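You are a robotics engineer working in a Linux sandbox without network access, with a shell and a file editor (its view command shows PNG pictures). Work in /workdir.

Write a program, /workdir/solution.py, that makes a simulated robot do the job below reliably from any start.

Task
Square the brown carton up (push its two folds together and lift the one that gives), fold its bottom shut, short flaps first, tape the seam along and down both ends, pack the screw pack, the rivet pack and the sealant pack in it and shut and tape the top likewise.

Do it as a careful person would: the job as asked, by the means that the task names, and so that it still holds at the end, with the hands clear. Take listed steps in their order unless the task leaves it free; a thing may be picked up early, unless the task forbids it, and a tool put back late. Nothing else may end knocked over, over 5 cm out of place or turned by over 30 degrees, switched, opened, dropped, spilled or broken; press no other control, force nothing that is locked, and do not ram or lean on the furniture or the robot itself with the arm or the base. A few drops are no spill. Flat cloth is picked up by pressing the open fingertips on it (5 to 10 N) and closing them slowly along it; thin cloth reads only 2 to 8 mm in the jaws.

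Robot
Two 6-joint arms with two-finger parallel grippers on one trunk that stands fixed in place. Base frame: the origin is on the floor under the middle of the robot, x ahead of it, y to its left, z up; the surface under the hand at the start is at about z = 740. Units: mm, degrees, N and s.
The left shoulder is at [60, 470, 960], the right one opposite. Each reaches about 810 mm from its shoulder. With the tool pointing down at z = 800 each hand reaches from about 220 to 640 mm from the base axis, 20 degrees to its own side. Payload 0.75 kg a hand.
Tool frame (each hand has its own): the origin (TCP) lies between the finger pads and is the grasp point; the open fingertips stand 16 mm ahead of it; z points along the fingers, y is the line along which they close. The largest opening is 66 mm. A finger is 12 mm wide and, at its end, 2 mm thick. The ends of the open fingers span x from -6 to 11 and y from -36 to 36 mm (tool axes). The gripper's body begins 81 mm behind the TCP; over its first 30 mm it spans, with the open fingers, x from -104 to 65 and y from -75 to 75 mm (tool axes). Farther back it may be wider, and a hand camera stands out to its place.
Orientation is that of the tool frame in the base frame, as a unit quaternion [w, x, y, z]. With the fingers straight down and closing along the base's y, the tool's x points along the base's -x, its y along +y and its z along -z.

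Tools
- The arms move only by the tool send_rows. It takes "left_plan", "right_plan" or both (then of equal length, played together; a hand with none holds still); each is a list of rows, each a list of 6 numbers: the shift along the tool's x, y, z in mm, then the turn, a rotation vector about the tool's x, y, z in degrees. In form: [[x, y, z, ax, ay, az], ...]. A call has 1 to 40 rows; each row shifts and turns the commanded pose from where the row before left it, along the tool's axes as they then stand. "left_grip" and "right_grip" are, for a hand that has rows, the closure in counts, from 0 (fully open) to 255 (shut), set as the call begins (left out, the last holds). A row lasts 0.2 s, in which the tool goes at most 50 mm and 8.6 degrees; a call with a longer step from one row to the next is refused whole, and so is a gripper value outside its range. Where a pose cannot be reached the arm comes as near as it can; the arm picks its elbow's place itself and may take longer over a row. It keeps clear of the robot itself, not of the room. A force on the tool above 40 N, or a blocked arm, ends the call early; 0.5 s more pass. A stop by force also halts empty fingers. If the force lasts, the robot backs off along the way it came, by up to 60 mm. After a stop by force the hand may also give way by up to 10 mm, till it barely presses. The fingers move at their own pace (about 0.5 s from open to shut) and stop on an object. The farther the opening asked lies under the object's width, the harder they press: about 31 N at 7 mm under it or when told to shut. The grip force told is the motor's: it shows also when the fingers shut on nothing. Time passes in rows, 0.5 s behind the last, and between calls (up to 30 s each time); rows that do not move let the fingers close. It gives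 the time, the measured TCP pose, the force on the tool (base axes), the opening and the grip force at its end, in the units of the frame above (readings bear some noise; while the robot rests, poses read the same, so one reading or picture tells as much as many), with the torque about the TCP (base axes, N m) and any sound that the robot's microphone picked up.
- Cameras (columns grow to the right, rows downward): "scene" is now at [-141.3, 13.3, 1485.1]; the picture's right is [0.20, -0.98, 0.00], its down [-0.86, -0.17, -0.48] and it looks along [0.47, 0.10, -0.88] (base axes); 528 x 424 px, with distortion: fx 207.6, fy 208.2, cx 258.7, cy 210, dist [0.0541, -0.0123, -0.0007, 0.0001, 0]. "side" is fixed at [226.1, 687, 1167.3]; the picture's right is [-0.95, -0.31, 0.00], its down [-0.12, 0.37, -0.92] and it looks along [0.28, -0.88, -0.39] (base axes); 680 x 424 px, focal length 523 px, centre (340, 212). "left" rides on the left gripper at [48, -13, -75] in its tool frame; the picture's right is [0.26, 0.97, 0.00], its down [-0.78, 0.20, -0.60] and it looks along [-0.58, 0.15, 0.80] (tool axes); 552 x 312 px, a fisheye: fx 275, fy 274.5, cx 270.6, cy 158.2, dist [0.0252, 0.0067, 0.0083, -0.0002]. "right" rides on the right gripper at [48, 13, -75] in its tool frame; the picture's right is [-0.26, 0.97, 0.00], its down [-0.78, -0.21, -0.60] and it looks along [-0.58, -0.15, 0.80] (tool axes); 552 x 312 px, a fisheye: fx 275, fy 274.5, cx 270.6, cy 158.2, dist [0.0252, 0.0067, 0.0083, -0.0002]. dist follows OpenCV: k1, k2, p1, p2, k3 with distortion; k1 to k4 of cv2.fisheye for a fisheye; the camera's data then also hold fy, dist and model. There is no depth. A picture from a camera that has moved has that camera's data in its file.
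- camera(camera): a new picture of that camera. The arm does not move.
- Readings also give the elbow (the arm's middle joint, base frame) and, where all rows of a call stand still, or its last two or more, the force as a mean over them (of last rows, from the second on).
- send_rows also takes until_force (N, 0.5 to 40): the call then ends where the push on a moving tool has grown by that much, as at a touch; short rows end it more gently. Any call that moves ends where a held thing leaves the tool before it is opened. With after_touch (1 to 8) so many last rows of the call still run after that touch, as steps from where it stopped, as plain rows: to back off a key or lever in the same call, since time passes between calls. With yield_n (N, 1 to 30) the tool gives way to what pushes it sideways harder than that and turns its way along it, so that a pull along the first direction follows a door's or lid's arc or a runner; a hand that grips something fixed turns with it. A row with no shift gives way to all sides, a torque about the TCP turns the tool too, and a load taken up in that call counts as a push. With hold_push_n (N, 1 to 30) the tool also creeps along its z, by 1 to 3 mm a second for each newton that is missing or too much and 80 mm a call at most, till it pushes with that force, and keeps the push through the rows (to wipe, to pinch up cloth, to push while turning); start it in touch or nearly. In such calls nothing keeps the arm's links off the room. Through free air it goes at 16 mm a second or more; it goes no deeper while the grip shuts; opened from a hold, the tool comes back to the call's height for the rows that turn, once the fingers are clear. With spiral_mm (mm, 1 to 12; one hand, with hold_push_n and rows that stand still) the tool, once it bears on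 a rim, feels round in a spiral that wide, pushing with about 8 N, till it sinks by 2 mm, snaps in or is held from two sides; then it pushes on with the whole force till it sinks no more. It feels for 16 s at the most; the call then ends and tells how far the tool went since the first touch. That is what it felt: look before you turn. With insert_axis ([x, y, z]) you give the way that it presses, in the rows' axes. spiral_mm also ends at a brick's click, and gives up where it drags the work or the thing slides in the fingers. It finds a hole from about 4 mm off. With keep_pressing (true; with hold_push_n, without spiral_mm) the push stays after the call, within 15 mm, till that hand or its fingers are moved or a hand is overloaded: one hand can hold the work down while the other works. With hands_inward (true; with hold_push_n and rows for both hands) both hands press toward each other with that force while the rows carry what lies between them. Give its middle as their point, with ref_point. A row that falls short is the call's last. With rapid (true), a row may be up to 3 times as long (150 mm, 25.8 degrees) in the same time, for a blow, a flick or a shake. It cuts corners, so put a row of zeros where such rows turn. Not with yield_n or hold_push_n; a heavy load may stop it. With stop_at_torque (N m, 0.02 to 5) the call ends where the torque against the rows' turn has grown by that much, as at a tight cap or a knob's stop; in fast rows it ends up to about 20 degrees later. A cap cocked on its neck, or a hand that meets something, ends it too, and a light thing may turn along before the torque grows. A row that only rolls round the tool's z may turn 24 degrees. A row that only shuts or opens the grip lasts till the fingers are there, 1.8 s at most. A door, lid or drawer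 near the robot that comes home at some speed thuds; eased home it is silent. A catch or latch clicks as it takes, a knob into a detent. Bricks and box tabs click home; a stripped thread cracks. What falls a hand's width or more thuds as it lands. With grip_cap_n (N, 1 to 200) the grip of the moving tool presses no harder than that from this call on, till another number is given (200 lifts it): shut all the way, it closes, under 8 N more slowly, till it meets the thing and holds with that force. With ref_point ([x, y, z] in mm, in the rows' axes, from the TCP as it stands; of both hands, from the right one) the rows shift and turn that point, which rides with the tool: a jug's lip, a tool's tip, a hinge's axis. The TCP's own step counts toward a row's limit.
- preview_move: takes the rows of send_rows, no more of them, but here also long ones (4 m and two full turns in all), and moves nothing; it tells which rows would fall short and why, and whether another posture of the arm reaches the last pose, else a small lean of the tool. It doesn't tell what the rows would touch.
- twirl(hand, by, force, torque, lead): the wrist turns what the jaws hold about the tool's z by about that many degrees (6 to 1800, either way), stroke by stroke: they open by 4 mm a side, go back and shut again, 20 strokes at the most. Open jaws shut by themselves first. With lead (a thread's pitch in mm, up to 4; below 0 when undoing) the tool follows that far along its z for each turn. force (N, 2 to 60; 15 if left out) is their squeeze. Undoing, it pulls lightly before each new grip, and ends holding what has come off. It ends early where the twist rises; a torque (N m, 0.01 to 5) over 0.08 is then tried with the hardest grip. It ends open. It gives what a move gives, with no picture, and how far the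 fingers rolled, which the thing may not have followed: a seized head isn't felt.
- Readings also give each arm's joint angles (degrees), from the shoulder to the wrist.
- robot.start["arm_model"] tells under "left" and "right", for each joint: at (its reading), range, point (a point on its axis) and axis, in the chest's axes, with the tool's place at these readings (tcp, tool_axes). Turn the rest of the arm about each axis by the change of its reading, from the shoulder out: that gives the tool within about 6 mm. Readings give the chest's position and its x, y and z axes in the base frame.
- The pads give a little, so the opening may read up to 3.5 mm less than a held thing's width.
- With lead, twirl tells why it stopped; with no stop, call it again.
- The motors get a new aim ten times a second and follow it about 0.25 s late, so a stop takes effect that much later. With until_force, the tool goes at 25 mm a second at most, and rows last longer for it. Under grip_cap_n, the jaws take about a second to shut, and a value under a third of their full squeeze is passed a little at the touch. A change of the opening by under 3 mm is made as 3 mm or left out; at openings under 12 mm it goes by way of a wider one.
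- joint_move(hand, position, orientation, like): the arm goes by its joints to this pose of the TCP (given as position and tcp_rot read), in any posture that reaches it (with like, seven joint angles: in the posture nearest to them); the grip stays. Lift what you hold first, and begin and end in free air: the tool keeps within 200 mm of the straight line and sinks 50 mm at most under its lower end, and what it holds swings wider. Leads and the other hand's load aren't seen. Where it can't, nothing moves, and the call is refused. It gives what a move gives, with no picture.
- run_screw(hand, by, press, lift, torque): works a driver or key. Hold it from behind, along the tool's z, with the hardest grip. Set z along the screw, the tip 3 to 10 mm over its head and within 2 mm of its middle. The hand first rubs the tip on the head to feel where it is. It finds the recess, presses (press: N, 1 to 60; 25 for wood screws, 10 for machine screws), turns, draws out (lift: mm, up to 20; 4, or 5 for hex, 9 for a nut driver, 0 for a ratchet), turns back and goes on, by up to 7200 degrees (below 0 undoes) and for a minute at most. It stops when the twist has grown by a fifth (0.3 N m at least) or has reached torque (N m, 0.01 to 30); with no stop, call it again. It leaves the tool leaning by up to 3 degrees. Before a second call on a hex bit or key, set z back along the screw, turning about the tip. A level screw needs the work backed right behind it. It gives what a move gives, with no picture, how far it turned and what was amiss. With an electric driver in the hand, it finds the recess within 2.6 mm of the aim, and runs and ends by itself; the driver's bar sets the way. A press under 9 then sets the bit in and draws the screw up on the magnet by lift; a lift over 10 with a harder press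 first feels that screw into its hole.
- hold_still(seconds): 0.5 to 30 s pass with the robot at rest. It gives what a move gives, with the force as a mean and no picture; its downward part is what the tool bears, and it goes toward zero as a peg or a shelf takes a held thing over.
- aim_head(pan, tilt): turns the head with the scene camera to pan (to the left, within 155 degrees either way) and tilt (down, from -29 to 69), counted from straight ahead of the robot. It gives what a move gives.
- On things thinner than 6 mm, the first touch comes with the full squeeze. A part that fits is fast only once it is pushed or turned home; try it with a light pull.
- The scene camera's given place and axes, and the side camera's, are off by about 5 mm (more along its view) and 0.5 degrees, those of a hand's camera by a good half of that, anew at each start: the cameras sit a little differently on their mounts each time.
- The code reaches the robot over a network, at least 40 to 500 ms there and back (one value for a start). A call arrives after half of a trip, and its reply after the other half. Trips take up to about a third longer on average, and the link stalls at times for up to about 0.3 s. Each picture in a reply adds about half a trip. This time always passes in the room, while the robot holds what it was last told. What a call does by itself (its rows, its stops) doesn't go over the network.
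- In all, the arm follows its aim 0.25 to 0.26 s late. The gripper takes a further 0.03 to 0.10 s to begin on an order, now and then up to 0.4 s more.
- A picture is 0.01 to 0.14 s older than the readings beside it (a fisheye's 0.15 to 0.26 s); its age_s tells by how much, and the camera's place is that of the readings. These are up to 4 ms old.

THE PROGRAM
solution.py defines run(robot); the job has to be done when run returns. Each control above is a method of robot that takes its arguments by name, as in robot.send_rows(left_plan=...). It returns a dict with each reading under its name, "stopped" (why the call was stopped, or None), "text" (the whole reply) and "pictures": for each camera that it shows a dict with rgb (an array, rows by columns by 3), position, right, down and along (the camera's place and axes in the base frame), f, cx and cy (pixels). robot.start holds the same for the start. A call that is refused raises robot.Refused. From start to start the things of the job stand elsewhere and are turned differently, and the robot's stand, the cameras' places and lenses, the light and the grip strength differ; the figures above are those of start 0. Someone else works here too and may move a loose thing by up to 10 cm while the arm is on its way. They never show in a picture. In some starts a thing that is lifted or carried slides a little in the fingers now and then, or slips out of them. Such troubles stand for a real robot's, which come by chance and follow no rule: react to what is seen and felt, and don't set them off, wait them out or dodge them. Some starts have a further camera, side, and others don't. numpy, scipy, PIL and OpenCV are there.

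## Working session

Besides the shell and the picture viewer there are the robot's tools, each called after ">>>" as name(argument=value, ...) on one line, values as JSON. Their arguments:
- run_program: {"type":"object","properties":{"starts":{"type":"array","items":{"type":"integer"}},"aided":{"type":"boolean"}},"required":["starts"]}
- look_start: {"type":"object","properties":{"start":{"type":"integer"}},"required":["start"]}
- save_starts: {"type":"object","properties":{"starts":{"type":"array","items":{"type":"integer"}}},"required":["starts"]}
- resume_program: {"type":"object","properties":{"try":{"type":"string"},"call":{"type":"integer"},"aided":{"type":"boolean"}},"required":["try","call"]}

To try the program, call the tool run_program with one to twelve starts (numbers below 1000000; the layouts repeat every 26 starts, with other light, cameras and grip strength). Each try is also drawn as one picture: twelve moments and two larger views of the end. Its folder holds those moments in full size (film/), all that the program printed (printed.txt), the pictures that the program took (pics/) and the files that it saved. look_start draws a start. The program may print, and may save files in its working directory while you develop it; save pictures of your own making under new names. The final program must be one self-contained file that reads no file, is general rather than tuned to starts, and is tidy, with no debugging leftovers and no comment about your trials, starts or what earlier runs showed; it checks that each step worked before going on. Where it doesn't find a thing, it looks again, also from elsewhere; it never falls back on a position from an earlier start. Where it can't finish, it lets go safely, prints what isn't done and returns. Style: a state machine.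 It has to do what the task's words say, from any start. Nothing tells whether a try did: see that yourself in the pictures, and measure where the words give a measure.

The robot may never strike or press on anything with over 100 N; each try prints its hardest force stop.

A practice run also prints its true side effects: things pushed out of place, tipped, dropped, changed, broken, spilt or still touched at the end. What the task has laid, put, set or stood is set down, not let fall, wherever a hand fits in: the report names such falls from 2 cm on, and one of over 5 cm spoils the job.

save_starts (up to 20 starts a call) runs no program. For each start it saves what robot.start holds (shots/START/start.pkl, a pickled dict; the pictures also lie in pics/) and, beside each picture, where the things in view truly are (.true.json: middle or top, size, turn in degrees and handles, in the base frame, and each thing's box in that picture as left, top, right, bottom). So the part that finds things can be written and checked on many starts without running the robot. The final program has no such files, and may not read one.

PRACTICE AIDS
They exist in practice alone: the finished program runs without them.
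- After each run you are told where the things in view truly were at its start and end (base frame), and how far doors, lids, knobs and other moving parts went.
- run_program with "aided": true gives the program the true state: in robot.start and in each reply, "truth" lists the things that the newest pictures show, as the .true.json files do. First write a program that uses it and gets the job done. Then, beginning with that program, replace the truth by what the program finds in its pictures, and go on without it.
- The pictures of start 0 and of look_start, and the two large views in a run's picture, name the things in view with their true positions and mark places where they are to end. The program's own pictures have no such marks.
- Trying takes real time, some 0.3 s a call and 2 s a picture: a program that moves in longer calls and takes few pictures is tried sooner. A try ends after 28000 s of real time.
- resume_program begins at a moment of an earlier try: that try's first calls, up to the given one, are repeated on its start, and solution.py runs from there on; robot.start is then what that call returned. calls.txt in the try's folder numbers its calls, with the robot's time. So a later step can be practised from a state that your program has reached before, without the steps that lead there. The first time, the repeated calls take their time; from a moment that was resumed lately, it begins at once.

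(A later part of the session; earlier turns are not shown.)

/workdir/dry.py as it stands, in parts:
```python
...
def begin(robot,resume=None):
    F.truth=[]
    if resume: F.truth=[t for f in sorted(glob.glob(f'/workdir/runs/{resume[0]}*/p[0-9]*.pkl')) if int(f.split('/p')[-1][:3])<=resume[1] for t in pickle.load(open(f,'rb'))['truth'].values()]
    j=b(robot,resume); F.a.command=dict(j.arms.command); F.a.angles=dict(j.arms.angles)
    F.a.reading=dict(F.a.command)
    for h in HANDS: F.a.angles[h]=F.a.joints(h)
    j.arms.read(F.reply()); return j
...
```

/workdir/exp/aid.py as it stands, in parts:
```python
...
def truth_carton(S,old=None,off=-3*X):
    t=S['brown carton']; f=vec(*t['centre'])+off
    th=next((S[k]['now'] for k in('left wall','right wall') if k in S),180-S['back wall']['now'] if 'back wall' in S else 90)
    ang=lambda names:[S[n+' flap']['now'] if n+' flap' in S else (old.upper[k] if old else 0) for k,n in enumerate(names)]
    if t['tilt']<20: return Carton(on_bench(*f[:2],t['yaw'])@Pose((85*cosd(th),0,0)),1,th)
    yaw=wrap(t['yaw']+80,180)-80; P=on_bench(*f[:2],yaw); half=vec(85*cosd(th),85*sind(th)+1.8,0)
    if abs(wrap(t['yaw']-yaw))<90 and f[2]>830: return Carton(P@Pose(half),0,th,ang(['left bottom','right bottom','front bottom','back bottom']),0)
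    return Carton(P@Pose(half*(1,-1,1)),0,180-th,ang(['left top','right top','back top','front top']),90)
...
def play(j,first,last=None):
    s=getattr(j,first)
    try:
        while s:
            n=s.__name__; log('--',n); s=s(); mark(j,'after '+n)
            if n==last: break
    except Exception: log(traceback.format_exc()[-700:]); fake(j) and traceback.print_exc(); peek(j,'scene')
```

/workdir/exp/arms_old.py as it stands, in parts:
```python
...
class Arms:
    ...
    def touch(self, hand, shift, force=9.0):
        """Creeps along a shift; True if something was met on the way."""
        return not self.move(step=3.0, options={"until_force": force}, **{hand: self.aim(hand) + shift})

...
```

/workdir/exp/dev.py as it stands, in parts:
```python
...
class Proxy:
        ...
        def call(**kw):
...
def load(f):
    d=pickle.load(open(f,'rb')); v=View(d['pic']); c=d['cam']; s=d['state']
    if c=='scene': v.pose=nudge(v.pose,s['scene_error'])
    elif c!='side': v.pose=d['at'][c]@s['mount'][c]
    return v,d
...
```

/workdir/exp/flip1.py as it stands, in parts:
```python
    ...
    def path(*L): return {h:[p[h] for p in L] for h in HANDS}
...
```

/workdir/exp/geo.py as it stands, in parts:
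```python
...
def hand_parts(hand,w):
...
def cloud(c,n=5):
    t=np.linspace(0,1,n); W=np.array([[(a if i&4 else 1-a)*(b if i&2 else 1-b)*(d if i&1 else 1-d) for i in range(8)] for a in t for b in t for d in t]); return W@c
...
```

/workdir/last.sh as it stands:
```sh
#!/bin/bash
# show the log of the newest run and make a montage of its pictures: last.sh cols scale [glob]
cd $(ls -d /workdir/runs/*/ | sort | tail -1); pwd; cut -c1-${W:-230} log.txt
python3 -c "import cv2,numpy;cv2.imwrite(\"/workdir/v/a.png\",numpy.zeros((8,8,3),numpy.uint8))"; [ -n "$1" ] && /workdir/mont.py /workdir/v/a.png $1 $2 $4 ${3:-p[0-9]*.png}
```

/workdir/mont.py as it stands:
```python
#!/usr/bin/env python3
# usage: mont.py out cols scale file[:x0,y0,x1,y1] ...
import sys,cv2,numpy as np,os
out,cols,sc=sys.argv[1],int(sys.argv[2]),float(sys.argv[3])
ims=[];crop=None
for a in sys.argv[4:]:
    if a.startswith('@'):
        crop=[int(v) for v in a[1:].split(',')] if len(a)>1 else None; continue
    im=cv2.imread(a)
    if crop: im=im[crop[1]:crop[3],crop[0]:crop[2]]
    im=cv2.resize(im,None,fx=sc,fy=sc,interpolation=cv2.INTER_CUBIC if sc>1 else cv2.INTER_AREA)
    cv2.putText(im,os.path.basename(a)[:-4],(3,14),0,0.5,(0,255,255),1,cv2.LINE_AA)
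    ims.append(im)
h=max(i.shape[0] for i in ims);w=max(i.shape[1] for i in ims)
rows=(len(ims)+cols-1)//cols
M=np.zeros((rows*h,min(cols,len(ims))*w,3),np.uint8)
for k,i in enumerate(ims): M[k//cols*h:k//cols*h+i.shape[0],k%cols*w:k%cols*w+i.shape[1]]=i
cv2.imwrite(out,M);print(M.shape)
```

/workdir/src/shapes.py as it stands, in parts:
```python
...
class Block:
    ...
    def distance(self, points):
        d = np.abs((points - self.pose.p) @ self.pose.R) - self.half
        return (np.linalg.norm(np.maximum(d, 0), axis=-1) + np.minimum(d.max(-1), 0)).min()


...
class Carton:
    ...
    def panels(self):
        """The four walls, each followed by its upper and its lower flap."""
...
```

View /workdir/runs/060_start75/film.png

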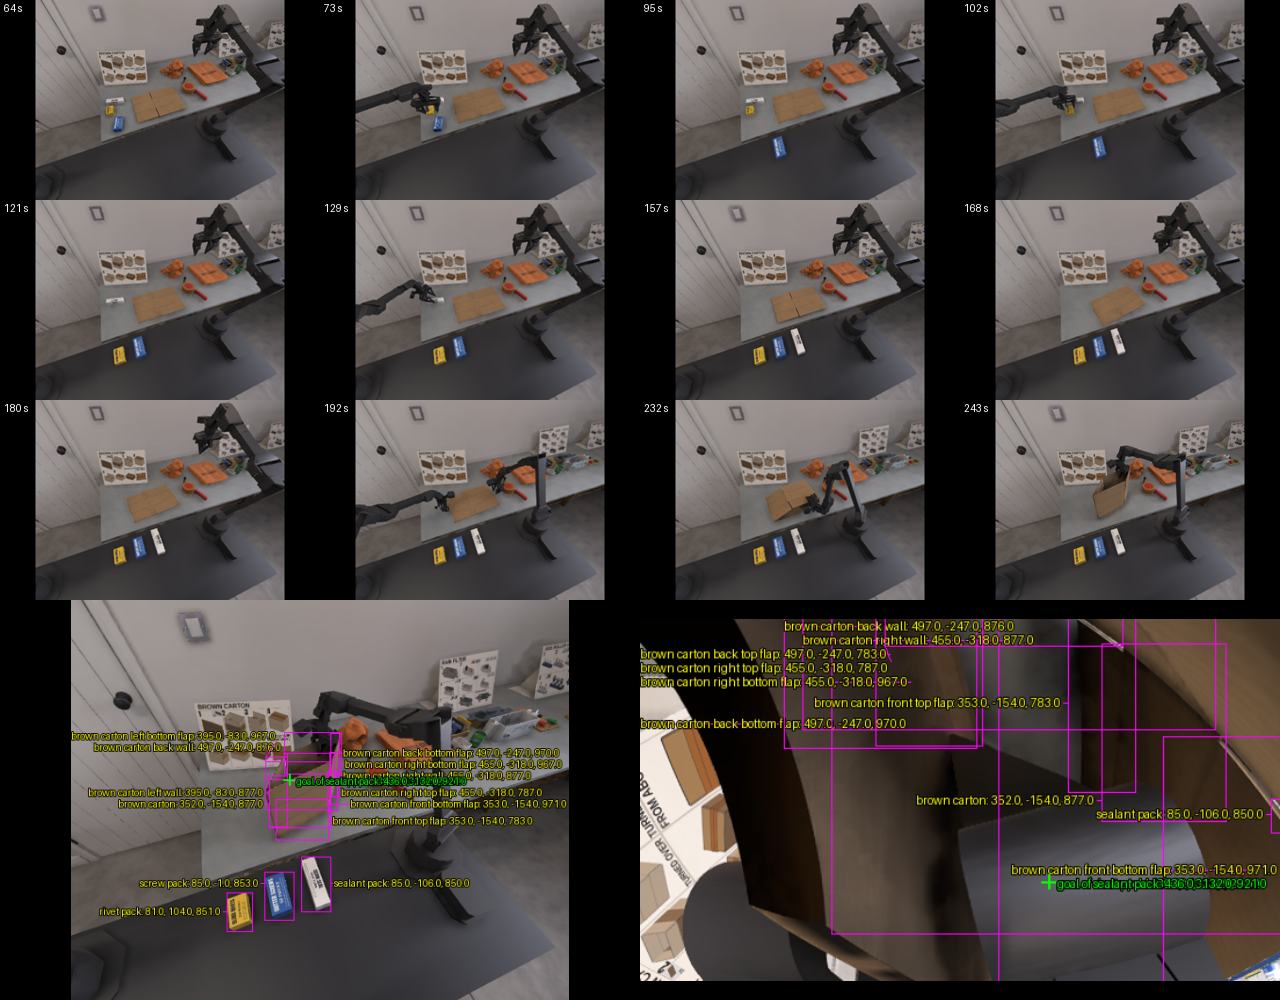

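```bash
cd /workdir && cat exp/fold5.py; echo ------; cat exp/fold4.py | head -60
```

```text
import sys; sys.path.insert(0,'/workdir/exp')
from geo import *
def run(robot):
    j=begin(robot,('026',88)); a=j.arms; fake=robot.__class__.__name__=='Fake'
    W=on_bench(405,-145,-75); top=W+183.2*Z
    def here(c='scene'):
        nonlocal top
        if not fake: top=true_top(j,c); assert abs(j.robot.seen['brown carton']['tilt']-90)<12
    T=a.aim('right'); U=W@Pose((0,SIDE,218),axes(-Z,x=X)); a.move(right=[T+25*Z,U+25*Z,U],step=15); peek(j,'scene')
    hold=U.pushing(-4*Z)
    a.move(left=a.solve('left',on_short_flap(top,'left',0,22,gap=70)+40*Z,PARK),grip=dict(left=56)); a.settle('left')
    a.move(left=[on_short_flap(top,'left',0,22,gap=g) for g in(55,4)],right=hold,step=10)
    A=(15,30,45,60,80,104)
    a.move(left=[on_short_flap(top,'left',f,np.interp(f,(25,60),(22,0)),force=3.5) for f in A],right=[hold.pushing(-3*cosd(f)*top.R[:,0]) for f in A],step=6); peek(j,'scene')
    def fork(h):
        a.move(**{h:[on_short_flap(top,h,75),on_short_flap(top,h,50),on_short_flap(top,h,-10,tilt=55),forking(top,h,-10)+-10*Z]},step=15)
        a.move(grip={h:40},**{h:[forking(top,h,50),forking(top,h,75,force=2),forking(top,h,96,force=4)]},step=8); peek(j,'scene')
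        a.move(grip={h:0},wait=3); here()
    fork('left'); mark(j)
    a.move(right=U); a.move(grip=dict(right=30),wait=2)
    a.move(right=[U+70*Z,a.solve('right',on_short_flap(top,'right',0,gap=50)+70*Z,PARK)]); a.move(right=on_short_flap(top,'right',0,gap=25),grip=dict(right=56)); here()
    hold=a.aim('left').pushing(-6*Z)
    a.move(right=[on_short_flap(top,'right',f,force=3.5*(f>0)) for f in (0,*A)],left=[hold.pushing(3*cosd(f)*(f>0)*top.R[:,0]) for f in (0,*A)],step=6); peek(j,'scene')
    fork('right'); mark(j)
    G={h:a.aim(h) for h in HANDS}
    def bent(h,f): s=OWN_SIDE[h]; return G[h].about(top@(0,s*SIDE,BOARD),top.R[:,0],s*f)
    a.move(**{h:[bent(h,f).pushing(-4*Z) for f in (15,30,45,52)] for h in HANDS},swing=3); peek(j,'scene','side'); mark(j)
    def out(h):
        s=OWN_SIDE[h]; a.move(**{h:bent(h,35)},swing=4); T=bent(h,35)+4*Z
        a.move(grip={h:16},**{h:T},wait=1); a.move(**{h:[T.back(45),T.back(85)]},step=15); here()
    def push(h,w):
        s=OWN_SIDE[h]; P=on_long_flap(top,h,8,w)
        a.move(**{h:[P+s*60*top.R[:,0],P]},grip={h:w},step=20)
        a.move(**{h:[on_long_flap(top,h,f,w,force=F) for f,F in((25,0),(45,3),(65,6),(80,9),(90,15))]},step=7); here()
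    out('right'); a.move(left=bent('left',48).pushing(-8*Z)); push('right',0); mark(j)
    out('left'); push('left',66)
    a.move(right=[on_long_flap(top,'right',90),on_long_flap(top,'right',90)+100*Z]); j.park('right'); here('side'); mark(j)
------
import sys; sys.path.insert(0,'/workdir/exp')
from geo import *
def run(robot):
    j=begin(robot,('035',181)); a=j.arms
    def here():
        nonlocal H
        j.box=true_box(j)[0]; H=j.box+183.2*Z; assert abs(j.robot.seen['brown carton']['tilt']-90)<12
    H=None; here()
    def G(s,phi,x,r,t,dz=0,eye=-X): return H@Pose((0,s*86.8,3.6+dz),turn(X,s*phi))@Pose((x,0,r),axes((-sind(t),0,-cosd(t)),x=eye))
    def Q(x,y,h,t=35): return H@tip_at((x,y,h),axes((sind(t),0,-cosd(t)),x=-X))
    Bk=lambda f,dz=0:G(1,f,-88,60,-72,dz)
    F=lambda f,dz=0:G(-1,f,88,60,62,dz)
    a.move(left=[Q(-90,0,30,40),Q(-150,10,55,50),a.solve('left',Bk(46)+-65*H.R[:,0],vec(45,30,90,-40,-30,0))],step=20); a.move(grip=dict(left=30)); a.steer(left=[Bk(46)+-55*H.R[:,0]])
    a.steer(left=[Bk(46)]); peek(j,'scene'); a.move(grip=dict(left=0),wait=3); here()
    T=a.at('right').back(6); a.move(grip=dict(right=18),right=T,wait=1); a.move(right=[T+90*H.R[:,0],T+120*H.R[:,0]+60*Z],step=20); here(); mark(j)
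    a.move(right=a.solve('right',F(0).back(70)+30*Z,vec(0,0,110,60,80,60)),grip=dict(right=36))
    a.move(right=[F(0).back(55)+10*Z,F(0)],step=15); a.steer(right=[F(0)]); a.move(grip=dict(right=0),wait=3); here()
    a.move(right=[F(f,-6) for f in (20,40,67)],left=Bk(67,-6),swing=4); here()
    a.move(right=F(35),swing=4); a.move(grip=dict(right=30),wait=1); a.move(right=a.aim('right')+65*H.R[:,0],step=15); here()
    arc=lambda s,x,f,r,t,dy=0,press=0:Q(x,s*(86.8-r*sind(f)+6*cosd(f))+dy,3.6+r*cosd(f)+4*sind(f)-press,t)
    a.move(right=[arc(-1,135,15,85,-35),arc(-1,75,15,75,-30)],grip=dict(right=0))
    a.move(right=[arc(-1,75,f,68,-30,0,p) for f,p in ((35,0),(55,8),(75,18),(90,35))],step=10); here()
    a.move(left=Bk(35),swing=4); a.move(grip=dict(left=30),wait=1); a.move(left=a.aim('left')+-65*H.R[:,0],step=15); here(); mark(j)
    a.move(left=[a.solve('left',arc(1,-150,12,85,42,-33),PARK),arc(1,-75,12,72,40,-33)],grip=dict(left=66))
    a.move(left=[arc(1,-75,f,r,35,-33,p) for f,p,r in ((35,0,62),(55,10,58),(75,25,55),(90,45,53))],step=10); here()
    a.move(right=a.aim('right')+120*Z); j.park('right'); here(); peek(j,'side'); mark(j)
```

```bash
cd /workdir && cat > solution.py <<'E'
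import sys; sys.path.insert(0,'/workdir/exp')
from aid import *
def run(robot):
    j=begin(robot,('060',116))
    play(j,'overfold','fold_long')
E
./dry.py -v | cut -c1-170
```

```text
t4 l [ 334 -72 1057] [ 59 20 76 22 36 -26] |J5|>36
t6 l [335 -67 975] [ 59 24 87 29 24 -35] |J5|>24
t7 l [335 -67 975] [ 59 24 87 29 24 -35] |J5|>24
t10 l [314 -78 992] [ 62 22 86 24 24 -28] |J5|>24 r [ 508 -167 961] [ 30 37 54 11 86 -74] |J5|>79
t14 l [ 351 -157 986] [ 62 42 54 17 37 -20] |J5|>24 r [ 477 -125 970] [ 36 36 55 10 84 -69] |J5|>84
t17 l [310 -65 989] [ 62 20 91 26 22 -31] |J5|>22 r [ 506 -161 963] [ 31 37 54 11 85 -74] |J5|>85
t18 l [309 -63 977] [ 62 21 91 26 22 -31] |J5|>22 r [ 506 -161 963] [ 31 37 54 11 85 -74] |J5|>85
t20 r [ 507 -160 1041] [ 31 43 28 11 106 -70] |J5|>89
t26 r [ 436 -316 1056] [ 1 10 90 47 91 74] |J5|>91
t29 l [309 -63 977] [ 62 21 91 26 22 -31] |J5|>22 r [ 424 -270 1004] [ 8 12 99 49 80 71] |J5|>80
t34 l [309 -62 976] [ 62 21 91 26 22 -31] |J5|>22 r [ 428 -209 915] [22 20 97 34 64 84] |J5|>64
t38 r [ 532 -246 970] [ 8 36 68 50 86 76] |J5|>66
t41 r [ 515 -197 920] [14 38 74 52 77 74] |J5|>77
t42 r [ 515 -197 920] [14 38 74 52 77 74] |J5|>77
t43 l [310 -65 989] [ 62 20 91 26 22 -31] |J5|>22 r [ 514 -197 918] [14 38 74 52 77 74] |J5|>77
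t45 l [ 308 -67 1081] [ 62 16 79 18 36 -21] |J5|>25
t46 l [ 373 22 1066] [ 48 9 91 35 38 -45] |J5|>37
t49 l [ 388 -26 1008] [ 51 21 85 36 32 -45] |J5|>30 r [ 514 -197 918] [14 38 74 52 77 74] |J5|>77
t54 l [400 -86 921] [ 55 46 51 15 55 -24] |J5|>32 r [ 515 -199 918] [14 38 74 52 77 74] |J5|>77
t58 l [303 -40 985] [ 61 15 99 35 17 -40] |J5|>17
t61 l [317 -91 927] [ 63 29 88 34 16 -38] |J5|>16
t62 l [317 -91 927] [ 63 29 88 34 16 -38] |J5|>16
t67 l [334 -90 928] [ 50 40 80 85 50 -50] |J5|>18 r [ 510 -201 928] [ 14 24 108 93 50 -5] |J5|>49
dry ok, time 67
```

>>> resume_program(try="060_start75", call=116, aided=true)

```text
start 75: the program ran to its end; ended at 317 s after 40 calls; force stops 0; side effects: parcel is still touched; parcel back bottom is still touched; parcel front bottom is still touched; parcel screws is still touched; parcel rivets is still touched; parcel sealant is still touched; picture: runs/061_start75/film.png
truly, at the start (base frame, mm): brown carton middle [426.0, -145.0, 742.0], turned -90.0 degrees; screw pack middle [327.0, 110.0, 760.0], turned -103.0 degrees; brown carton inside top [382.0, -145.0, 828.0], turned -90.0 degrees; rivet pack middle [467.0, 156.0, 758.0], turned -95.0 degrees; sealant pack middle [556.0, 111.0, 757.0], turned -10.0 degrees; brown carton left wall middle [426.0, -110.0, 749.0], turned to 2.0 degrees (shut 90.0, open 0.0); brown carton left bottom flap middle [336.0, -110.0, 749.0], turned to 0.0 degrees (shut 90.0, open 0.0); brown carton front bottom flap middle [333.0, -145.0, 742.0], turned to 0.0 degrees (shut 90.0, open 0.0); brown carton back wall middle [427.0, -315.0, 752.0], turned to 178.0 degrees (shut 90.0, open 0.0); brown carton back bottom flap middle [334.0, -315.0, 752.0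], turned to 0.0 degrees (shut 90.0, open 0.0); brown carton left top flap middle [516.0, -109.0, 749.0], turned to 0.0 degrees (shut 90.0, open 0.0); brown carton front top flap middle [520.0, -144.0, 742.0], turned to 0.0 degrees (shut 90.0, open 0.0); brown carton right bottom flap middle [338.0, -350.0, 745.0], turned to -0.0 degrees (shut 90.0, open 0.0); brown carton right wall middle [428.0, -350.0, 745.0], turned to 2.0 degrees (shut 90.0, open 0.0); brown carton back top flap middle [521.0, -314.0, 752.0], turned to 0.0 degrees (shut 90.0, open 0.0); brown carton right top flap middle [517.0, -349.0, 745.0], turned to -0.0 degrees (shut 90.0, open 0.0)
truly, at the end (base frame, mm): brown carton middle [331.0, -158.0, 878.0], turned -74.0 degrees; screw pack middle [85.0, -1.0, 853.0], turned -90.0 degrees; brown carton inside top [415.0, -134.0, 922.0], turned -74.0 degrees; rivet pack middle [81.0, 104.0, 851.0], turned -90.0 degrees; sealant pack middle [85.0, -106.0, 850.0], turned 90.0 degrees; brown carton left bottom flap middle [393.0, -56.0, 927.0], turned to 88.3 degrees (shut 90.0, open 0.0); brown carton right bottom flap middle [436.0, -210.0, 911.0], turned to 106.7 degrees (shut 90.0, open 0.0); brown carton front bottom flap middle [361.0, -150.0, 959.0], turned to 45.5 degrees (shut 90.0, open 0.0); brown carton right wall middle [449.0, -249.0, 876.0], turned to 91.3 degrees (shut 90.0, open 0.0); brown carton left wall middle [380.0, -15.0, 879.0], turned to 91.3 degrees (shut 90.0, open 0.0); brown carton back bottom flap middle [468.0, -115.0, 959.0], turned to 45.1 degrees (shut 90.0, open 0.0); brown carton back wall middle [497.0, -105.0, 878.0], turned to 88.7 degrees (shut 90.0, open 0.0); brown carton right top flap middle [448.0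, -248.0, 786.0], turned to -1.2 degrees (shut 90.0, open 0.0); brown carton left top flap middle [379.0, -13.0, 789.0], turned to -0.4 degrees (shut 90.0, open 0.0); brown carton front top flap middle [331.0, -157.0, 784.0], turned to 0.0 degrees (shut 90.0, open 0.0); brown carton back top flap middle [496.0, -104.0, 784.0], turned to 0.5 degrees (shut 90.0, open 0.0)
truly, parts that move: brown carton left wall turns from 90 (shut) to 0 (open) degrees: 2 at the start, 2 to 123 on the way, 91.3 at the end; brown carton left bottom flap turns from 90 (shut) to 0 (open) degrees: 0 at the start, 0 to 108.6 on the way, 88.3 at the end; brown carton front bottom flap turns from 90 (shut) to 0 (open) degrees: 0 at the start, -4.2 to 45.5 on the way, 45.5 at the end; brown carton back wall turns from 90 (shut) to 0 (open) degrees: 178 at the start, 57 to 178 on the way, 88.7 at the end; brown carton back bottom flap turns from 90 (shut) to 0 (open) degrees: 0 at the start, -8.1 to 45.1 on the way, 45.1 at the end; brown carton left top flap turns from 90 (shut) to 0 (open) degrees: 0 at the start, -0.5 to 0 on the way, -0.4 at the end; brown carton front top flap turns from 90 (shut) to 0 (open) degrees: 0 at the start, -1.2 to 6.9 on the way, 0 at the end; brown carton right bottom flap turns from 90 (shut) to 0 (open) degrees: -0 at the start, -0 to 106.7 on the way, 106.7 at the end
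```

```bash
cd /workdir && ./last.sh 4 0.7 | sed 's/\[gun[^]]*\]//'
```

```text
/workdir/runs/061_start75
-- overfold
#117 t246 L[322 -73 1052] e[-5 -1 -2] a0 F[-4 6 -1] w50
#118 t248 L[318 -83 1016] e[-9 -11 37] a5 F[-3 1 20] w49
#119 t250 L[328 -78 1010] e[1 -6 30] a4 F[0 2 17] w3
   truth@120: [carton 353 -152 876 y-75 t90] lw=41 rw=41
#121 t253 L[309 -81 1009] e[5 0 25] a3 F[-4 10 8] w3 R[510 -177 965] e[5 -6 1] a1 F[-6 -6 -1] w3
   truth@122: [carton 337 -154 876 y-75 t88] ftf=7 lw=75 rw=75
#123 t257 L[337 -163 1009] e[-5 -5 25] a3 F[-5 11 10] w3 R[482 -132 960] e[5 -4 -4] a1 F[10 5 1] w3
   truth@124: [carton 362 -238 876 y-75 t90] ftf=4 lw=123 rw=123
#125 t261 L[300 -78 1010] e[-1 -7 30] a4 F[4 -7 11] w3 R[501 -158 961] e[-2 4 1] a1 F[7 5 3] w3
   truth@126: [carton 326 -153 877 y-75 t90] ftf=3 lw=80 rw=80
   truth@127: [carton 326 -153 877 y-75 t90] ftf=3 lw=80 rw=80
      carton [409 -145] y-75 moved [0 -1] -0
== checkpoint 128 after overfold
-- fold_right
#129 t263 L[301 -77 1009] e[0 -6 30] a4 F[3 -5 14] w3 R[502 -161 960] e[-1 0 1] a1 F[1 1 -1] w30
#130 t265 R[502 -161 1042] e[-1 0 -2] a1 F[-9 -4 -4] w30
#131 t272 R[431 -315 1054] e[-1 -1 2] a0 F[7 1 0] w56
#132 t274 L[301 -77 1010] e[0 -6 30] a4 F[2 -4 14] w3 R[421 -275 1000] e[1 -3 -2] a1 F[7 -1 -1] w56
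#133 t279 L[307 -74 1009] e[6 -3 30] a4 F[5 -7 14] w3 R[429 -205 947] e[3 1 21] a3 F[1 -2 31] w56
   truth@134: Ktf=3 [carton 340 -146 876 y-71 t90] fbf=-3 lw=88 rbf=81 rw=88
#135 t283 R[525 -249 971] e[-1 -2 -1] a0 F[-7 -1 0] w56
#136 t286 R[515 -199 944] e[2 -3 10] a1 F[0 -4 17] w41
   truth@137: Kbf=-3 [carton 335 -147 876 y-72 t90] lw=87 rbf=78 rw=87
#138 t288 R[517 -200 940] e[4 -3 6] a1 F[-1 -2 12] w3
   truth@139: [carton 326 -150 876 y-74 t90] ftf=4 lw=90 rbf=79 rw=90
      carton [407 -127] y-74 moved [-18 2] 1
== checkpoint 140 after fold_right
-- fold_left
#141 t290 L[298 -74 1000] e[-4 -3 21] a3 F[-2 2 7] w30 R[517 -199 940] e[4 -3 6] a1 F[3 -1 14] w3
#142 t292 L[299 -73 1061] e[-3 -2 -3] a1 F[0 0 -4] w30
#143 t293 L[361 29 1057] e[-1 0 1] a0 F[4 -5 1] w56
#144 t296 L[371 5 1005] e[1 1 -1] a0 F[-4 7 -2] w56 R[517 -199 940] e[4 -3 6] a1 F[2 -2 14] w3
#145 t300 L[389 -57 927] e[2 0 -2] a0 F[-4 6 2] w56 R[516 -200 940] e[3 -3 6] a1 F[4 -2 14] w3
   truth@146: [carton 328 -153 876 y-75 t90] lbf=109 lw=92 rbf=76 rw=92
#147 t304 L[285 -18 980] e[0 -1 3] a1 F[2 -5 -1] w56
#148 t308 L[299 -70 951] e[0 -3 13] a2 F[-6 12 14] w40
   truth@149: [carton 329 -160 876 y-74 t90] lbf=76 lw=92 rbf=76 rw=92
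#150 t310 L[300 -70 945] e[1 -3 7] a1 F[-2 8 9] w3
   truth@151: [carton 329 -158 876 y-75 t90] lbf=84 lw=92 rbf=76 rw=92
      carton [409 -132] y-75 moved [6 1] -1
== checkpoint 152 after fold_left
-- fold_long
#153 t315 L[315 -67 942] e[6 -3 7] a2 F[-1 2 10] w3 R[512 -204 937] e[3 -6 9] a2 F[1 0 15] w4
   truth@155: Kbf=45 [carton 331 -158 878 y-74 t90] fbf=45 lbf=88 lw=91 rbf=107 rw=91
== checkpoint 156 after fold_long
(1188, 1904, 3)
```

View /workdir/v/a.png

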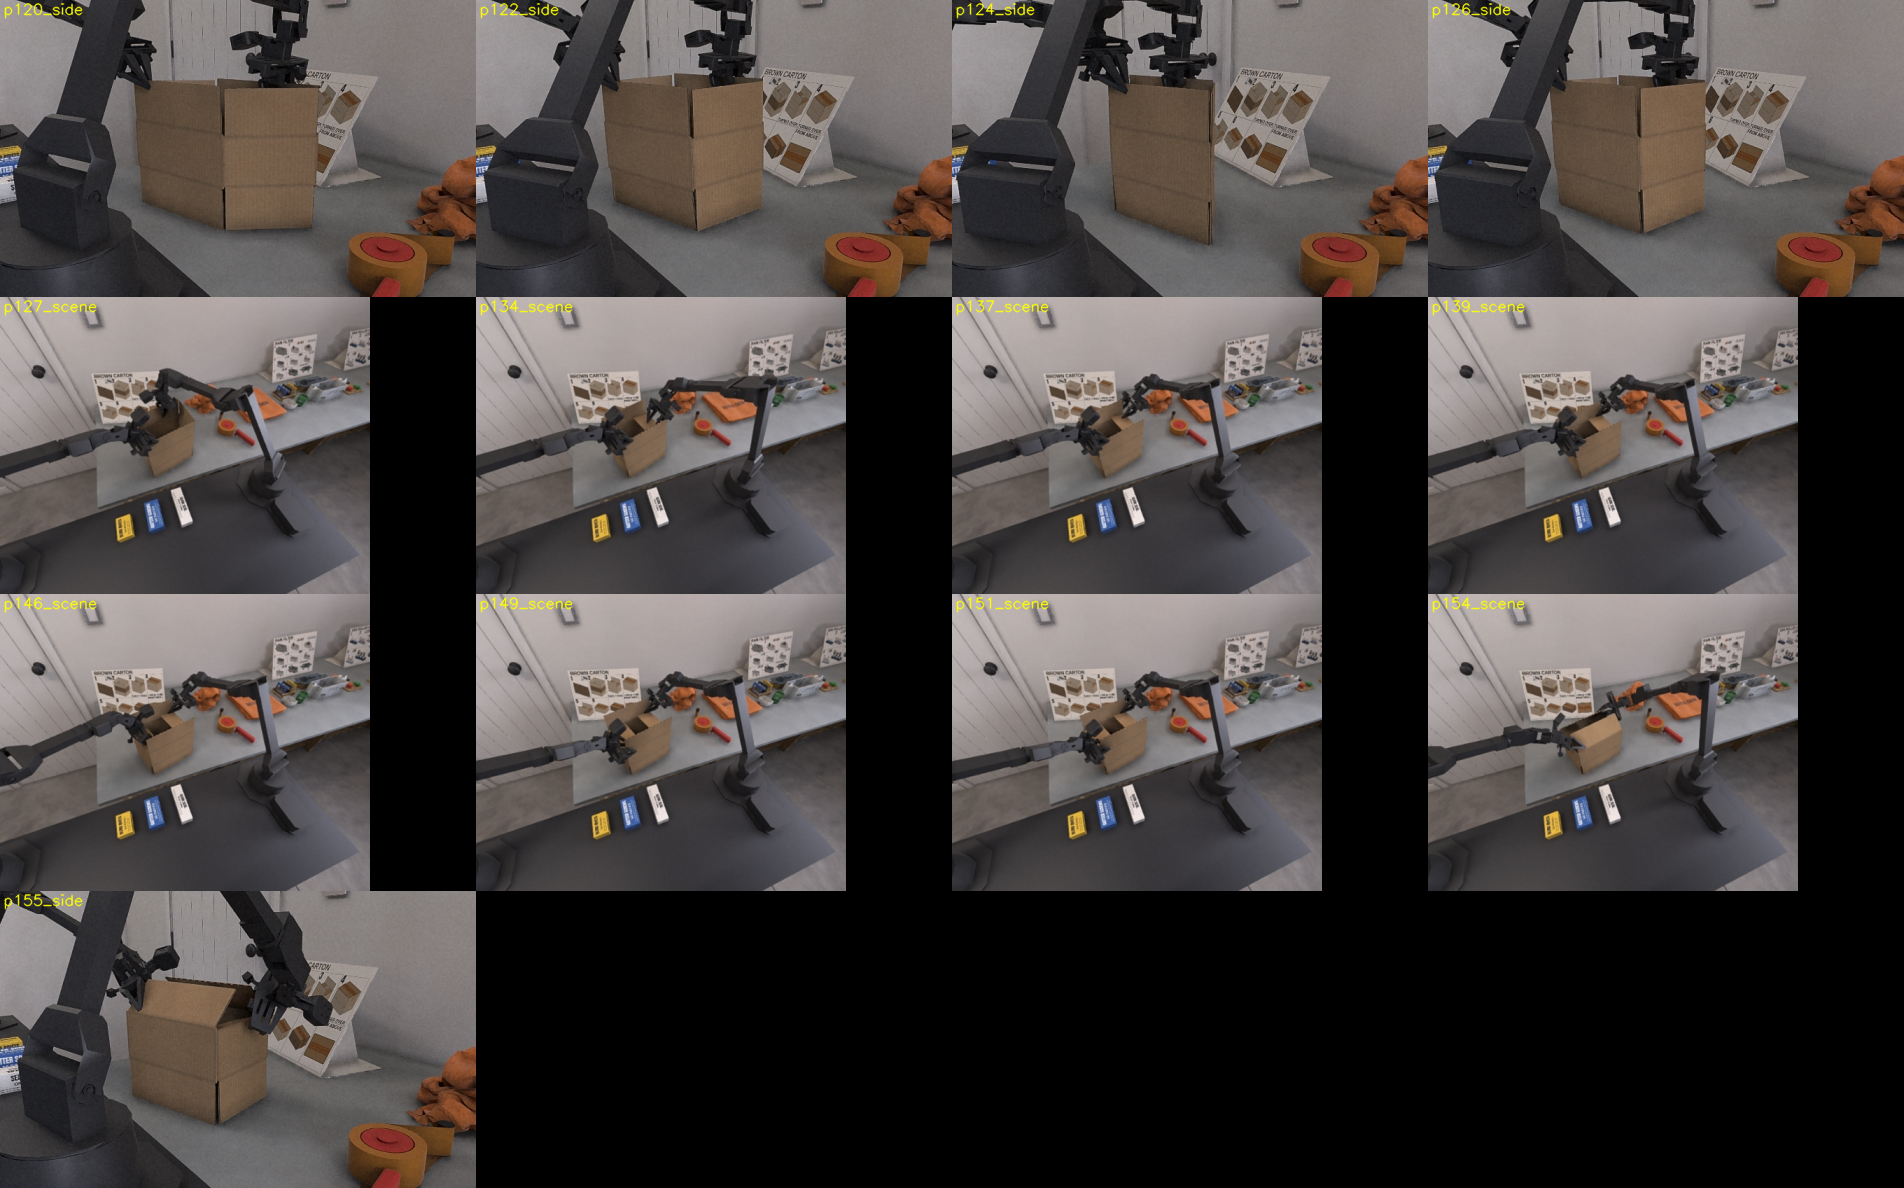

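```bash
cd /workdir && cat exp/geo.py | cut -c1-220
```

```text
# offline geometry: hand and carton models, clearances, drawing
import sys; sys.path.insert(0,'/workdir/exp')
from dev import *
import itertools
def hexa(a,b):
    "two rectangles (z,x0,x1,y0,y1)"
    return np.array([(x,y,r[0]) for r in (a,b) for x in r[1:3] for y in r[3:5]],float)
def boxp(P,h): return P@(np.array([(x,y,z) for z in(-1,1) for x in(-1,1) for y in(-1,1)])*vec(*h))
EDGES=[(i,k) for i in range(8) for k in range(i) if bin(i^k).count('1')==1]
def hand_parts(hand,w):
    P={}; g=w/2
    for s,n in((1,'+'),(-1,'-')):
        r=[(16,-2,10,s*g,s*(g+2)),(-21,-14,17,s*(g+3.7),s*(g+15.5)),(-72,-24,26,s*(g+8),s*(g+34))]
        P['tip'+n]=hexa(r[0],r[1]); P['fing'+n]=hexa(r[1],r[2])
    P['rail']=hexa((-77,-30,30,-62,62),(-98,-32,32,-62,62))
    P['motor']=hexa((-98,-36,20,-22,22),(-135,-36,20,-22,22))
    P['d405']=boxp(Pose((-87.4,0,-115),turn(Y,25)),(21,21,13))
    P['arm405']=hexa((-112,-70,-36,-15,15),(-140,-80,-36,-15,15))
    P['eye']=boxp(MOUNT[hand]@Pose((0,0,-10)),(12,12,10))
    P['wrist']=hexa((-135,-25,25,-28,28),(-215,-25,25,-28,28))
    return P
def cloud(c,n=5):
    t=np.linspace(0,1,n); W=np.array([[(a if i&4 else 1-a)*(b if i&2 else 1-b)*(d if i&1 else 1-d) for i in range(8)] for a in t for b in t for d in t]); return W@c
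def carton_parts(B,th=90,**fl):
    "B: centre of tube; x along long wall, y to the top flaps, z front->back wall. fl: lb rb fb Kb lt rt ft Kt flap angles"
    e=vec(cosd(th),0,sind(th)); n=vec(sind(th),0,-cosd(th)); P={}
    for k,c,al,out,L,piv in(('f',-85*e,X,-Z,120,50.4),('K',85*e,X,Z,120,50.4),('l',-120*X,e,-n,85,46.8),('r',120*X,e,n,85,46.8)):
        W=Pose(c+1.8*out,np.column_stack([np.cross(Y,out),Y,out])); P[k+'w']=(B@W,vec(L,piv,1.8))
        for s,m in((-1,'b'),(1,'t')):
            P[k+m]=(B@W@Pose((0,s*piv,0),turn(X,-s*fl.get(k+m,0)))@Pose((0,s*43,0)),vec(L-3,43,1.8))
    return P
def sdf(pts,box):
    d=np.abs(box[0].inv()@pts)-box[1]; return np.linalg.norm(np.maximum(d,0),axis=1)+np.minimum(d.max(1),0)
def clear(hand,T,w,parts,lim=12,skip=()):
    o=[]
    for n,c in hand_parts(hand,w).items():
        if n.rstrip('+-') in skip: continue
        p=T@cloud(c,7); d,k=min([(sdf(p,b).min(),k) for k,b in parts.items()]+[(p[:,2].min()-740,'bench'),(sdf(p,(Pose((-300,0,800)),vec(500,900,33))).min(),'table')])
        if d<lim: o.append(f'{n}/{k}:{d:.0f}')
    return ' '.join(o)
def wire(img,v,c,col,k=1):
    for i,m in EDGES:
        P=c[i]+np.linspace(0,1,8)[:,None]*(c[m]-c[i]); ok=((P-v.pose.p)@v.pose.R[:,2])>5
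        if ok.sum()>1: cv2.polylines(img,[((v.project(P[ok])+.5)*k*16-8).astype(np.int32)],False,col,1,cv2.LINE_AA,4)
def big(v,k,gamma=1): return cv2.resize((255*(v.rgb[:,:,::-1]/255.)**gamma).astype(np.uint8),None,fx=k,fy=k,interpolation=cv2.INTER_CUBIC)
def rect(v,P,x0,x1,y0,y1,k=4,grid=10):
    x,y=np.meshgrid(np.arange(x0,x1,1/k),np.arange(y1,y0,-1/k)); px=v.project(P@np.stack([x,y,0*x],-1)).astype(np.float32)
    im=cv2.remap(np.ascontiguousarray(v.rgb[:,:,::-1]),px[...,0],px[...,1],cv2.INTER_CUBIC)
    for gx in range(int(np.ceil(x0/grid))*grid,x1,grid):
        for gy in range(int(np.ceil(y0/grid))*grid,y1,grid): cv2.circle(im,(int((gx-x0)*k),int((y1-gy)*k)),1,(0,255,0) if gx%50 or gy%50 else (255,0,255),-1)
        if gx%(2*grid)==0: cv2.putText(im,str(gx),(int((gx-x0)*k)-10,12),0,.4,(0,255,255))
    for gy in range(int(np.ceil(y0/grid/2))*2*grid,y1,2*grid): cv2.putText(im,str(gy),(0,int((y1-gy)*k)+4),0,.4,(0,255,255))
    return im
from scipy.spatial import ConvexHull
def gap(A,B,n=6):
    "least distance between two dicts of convex corner sets (approx)"
    best=(1e9,'')
    for a,ca in A.items():
        p=cloud(ca,n) if len(ca)==8 else ca
        for b,cb in B.items():
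            if np.linalg.norm(ca.mean(0)-cb.mean(0))>260: continue
            E=ConvexHull(cb).equations; best=min(best,((p@E[:,:3].T+E[:,3]).max(1).min().round(),a+'/'+b))
    return best
def placed(hand,T,w): return {k:T@c for k,c in hand_parts(hand,w).items()}
ROLL0=vec(141.5,-51,0)
def true_gun(j,say=True):
    "gun pose (origin: truth centre) from the truth, assuming little turn about the tool's x"
    t=j.robot.seen['red tape gun']; T=j.arms.at('right'); c=vec(*t['centre'])-3*X; h=vec(*t['handles'][0])-3*X
    s=np.sign((T.inv()@c)[0]+1e-9) if not hasattr(j,'eye') else j.eye
    def R(x): return T.R@turn(Z,x[1])@turn(X,x[2])@axes((sind(x[0]),0,-cosd(x[0])),y=-s*Y).T
    x=least_squares(lambda x:np.r_[R(x)@vec(-93.6,-17.9,0)-(h-c),np.degrees(np.arccos(R(x)[2,2]))-t['tilt'],x[2]*.3,x[1]*.03],[40,0,0]).x
    G=Pose(c,R(x))
    if say:
        o=f'      gun al,z,x {x.round()} tcp {(G.inv()@T.p).round()}'
        if hasattr(j,'H'): g=j.H.inv()@G; o+=f' roller {(g@ROLL0).round()} lean {np.degrees(np.arctan2(g.R[0,0],-g.R[2,0])):.0f} axis {(g.R[[0,2],2]*57).round()}'
        log(o)
    return G
_BODY={}
def body(h,q,w):
    "spheres for an arm: centres, radii, names"
    e,wr,T=arm_points(h,q); k=(h,round(w))
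    if k not in _BODY:
        P=hand_parts(h,w); _BODY[k]=np.concatenate([cloud(c,3) for c in P.values()]),[n for n in P for _ in range(27)]
    P,N=_BODY[k]; f=wr+np.linspace(0,1,8)[:,None]*(e-wr)
    return np.r_[T@P,f],np.r_[np.zeros(len(P)),np.full(8,32)],N+['fore']*8
def apart(A,B):
    D=np.linalg.norm(A[0][:,None]-B[0],axis=2)-A[1][:,None]-B[1]; i,k=np.unravel_index(D.argmin(),D.shape); return round(D[i,k]),A[2][i]+'/'+B[2][k]
_G=np.array([(37+50*cosd(t),9+50*sind(t),z) for t in range(0,360,20) for z in(-25,0,25)]+[(x,-18,z) for x in range(-150,-20,20) for z in(-18,18)]+[(141,-51,z) for z in(-25,0,25)])
def gunbody(G): return G@_G,np.full(len(_G),6),['gun']*len(_G)
```

```bash
cd /workdir && cat >> exp/aid.py <<'E'
PANEL=[s+p for s in 'LRNF' for p in ('wall','up','low')]
def near(hand,T,w,carton,lim=8,skip=()):
    o=[]; B=carton.panels()
    for n,c in hand_parts(hand,w).items():
        p=T@cloud(c,9)
        o+=[f'{n}/{k}:{d:.0f}' for k,b in zip(PANEL,B) if (d:=b.distance(p))<lim and f'{n[:3]}/{k}' not in skip]
    return ' '.join(o)
E
cat > touch.py <<'E'
#!/usr/bin/env python3
# touch.py run call...: which hand parts are near which panels
import sys; sys.path.insert(0,'/workdir/exp')
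from aid import *
for n in sys.argv[2:]:
    d=pickle.load(open(glob.glob(f'/workdir/runs/{sys.argv[1]}*/p{int(n):03d}_*.pkl')[0],'rb')); c=truth_carton(d['truth'],d['state'].get('carton'))
    print(n,c.corner,c.upper,*[f'\n   {h}: {(c.top().inv()@d["at"][h]@FINGERTIP).round()} {near(h,d["at"][h],d["w"][h],c)}' for h in HANDS])
E
chmod +x touch.py; ./touch.py 061 120 126 134 137 139 146 149 151 154
```

```text
120 41.2 [ 1.1 -0.  -0.5  0.3] 
   left: [-130.  -59.   74.] tip+/Lup:0 tip+/Nup:-1 fing+/Lup:0 fing+/Nup:2 tip-/Nup:0 fing-/Nup:5 
   right: [88. 57. 20.] tip+/Fup:-0 fing+/Fup:4 tip-/Fup:-1 fing-/Fup:3 eye/Rup:7 eye/Fup:4
126 80.2 [ 1.1 -0.  -1.   0.2] 
   left: [-82. -88.  74.] tip+/Nup:-1 fing+/Lup:6 fing+/Nup:2 tip-/Nup:0 fing-/Nup:4 
   right: [37. 86. 21.] tip+/Fup:-1 fing+/Fup:3 tip-/Fup:-0 fing-/Fup:3 eye/Fup:4
134 87.5 [ 1.1 81.2 -2.8 -2.4] 
   left: [-71. -92.  73.] tip+/Nup:-2 fing+/Lup:6 fing+/Nup:4 tip-/Nup:1 fing-/Nup:2 
   right: [ 71. -18.  12.] tip+/Rup:1 tip-/Rup:-0 fing-/Nup:3 rail/Nup:4
137 87.2 [ 1.1 78.1 -1.8 -3. ] 
   left: [-71. -89.  74.] tip+/Nup:-1 fing+/Lup:6 fing+/Nup:5 tip-/Nup:-0 fing-/Nup:2 
   right: [88. 73. 13.] tip+/Fwall:7 tip+/Fup:4 fing+/Fup:4 tip-/Rup:-0
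139 89.6 [ 1.1 79.4 -0.1  0.7] 
   left: [-67. -87.  73.] tip+/Nup:-1 fing+/Lup:6 fing+/Nup:3 tip-/Nup:-0 fing-/Nup:3 
   right: [86. 86.  9.] tip+/Rup:6 tip+/Fwall:1 tip+/Fup:-1 fing+/Fup:2 tip-/Rup:-1 tip-/Fwall:1 tip-/Fup:-0 fing-/Fup:4
146 92.1 [108.6  76.4  -0.1   0.1] 
   left: [-68.  -0. -12.] tip+/Lup:-1 tip-/Lup:-1 
   right: [83. 86.  9.] tip+/Rup:7 tip+/Fwall:1 tip+/Fup:-1 fing+/Fup:2 tip-/Rup:0 tip-/Fwall:1 tip-/Fup:0 fing-/Fup:4
149 92.4 [75.5 76.5 -1.2 -1. ] 
   left: [-80. -87.  15.] tip+/Lup:-1 
   right: [82. 87.  8.] tip+/Rup:8 tip+/Fwall:1 tip+/Fup:-0 fing+/Fup:2 tip-/Rup:0 tip-/Fwall:1 tip-/Fup:-1 fing-/Fup:5
151 92.2 [84.5 76.4 -0.5 -0.8] 
   left: [-78. -88.  10.] tip+/Lup:3 tip+/Nwall:1 tip+/Nup:-2 fing+/Nup:1 tip-/Nwall:1 tip-/Nup:1 fing-/Nup:5 
   right: [81. 88.  8.] tip+/Fwall:1 tip+/Fup:0 fing+/Fup:3 tip-/Rup:0 tip-/Fwall:1 tip-/Fup:-1 fing-/Fup:3
154 91.3 [ 88.2 105.3  45.4  44.9] 
   left: [-78. -84.  11.] tip+/Lwall:7 tip+/Lup:3 tip+/Nwall:1 tip+/Nup:-2 fing+/Lwall:6 fing+/Lup:4 fing+/Nup:1 tip-/Nwall:5 tip-/Nup:3 fing-/Nup:3 
   right: [83. 84.  9.] tip+/Fwall:4 tip+/Fup:1 fing+/Fup:0 tip-/Rwall:3 tip-/Rup:2 tip-/Fwall:0 tip-/Fup:-2 fing-/Rwall:3 fing-/Rup:2 fing-/Fup:4
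```

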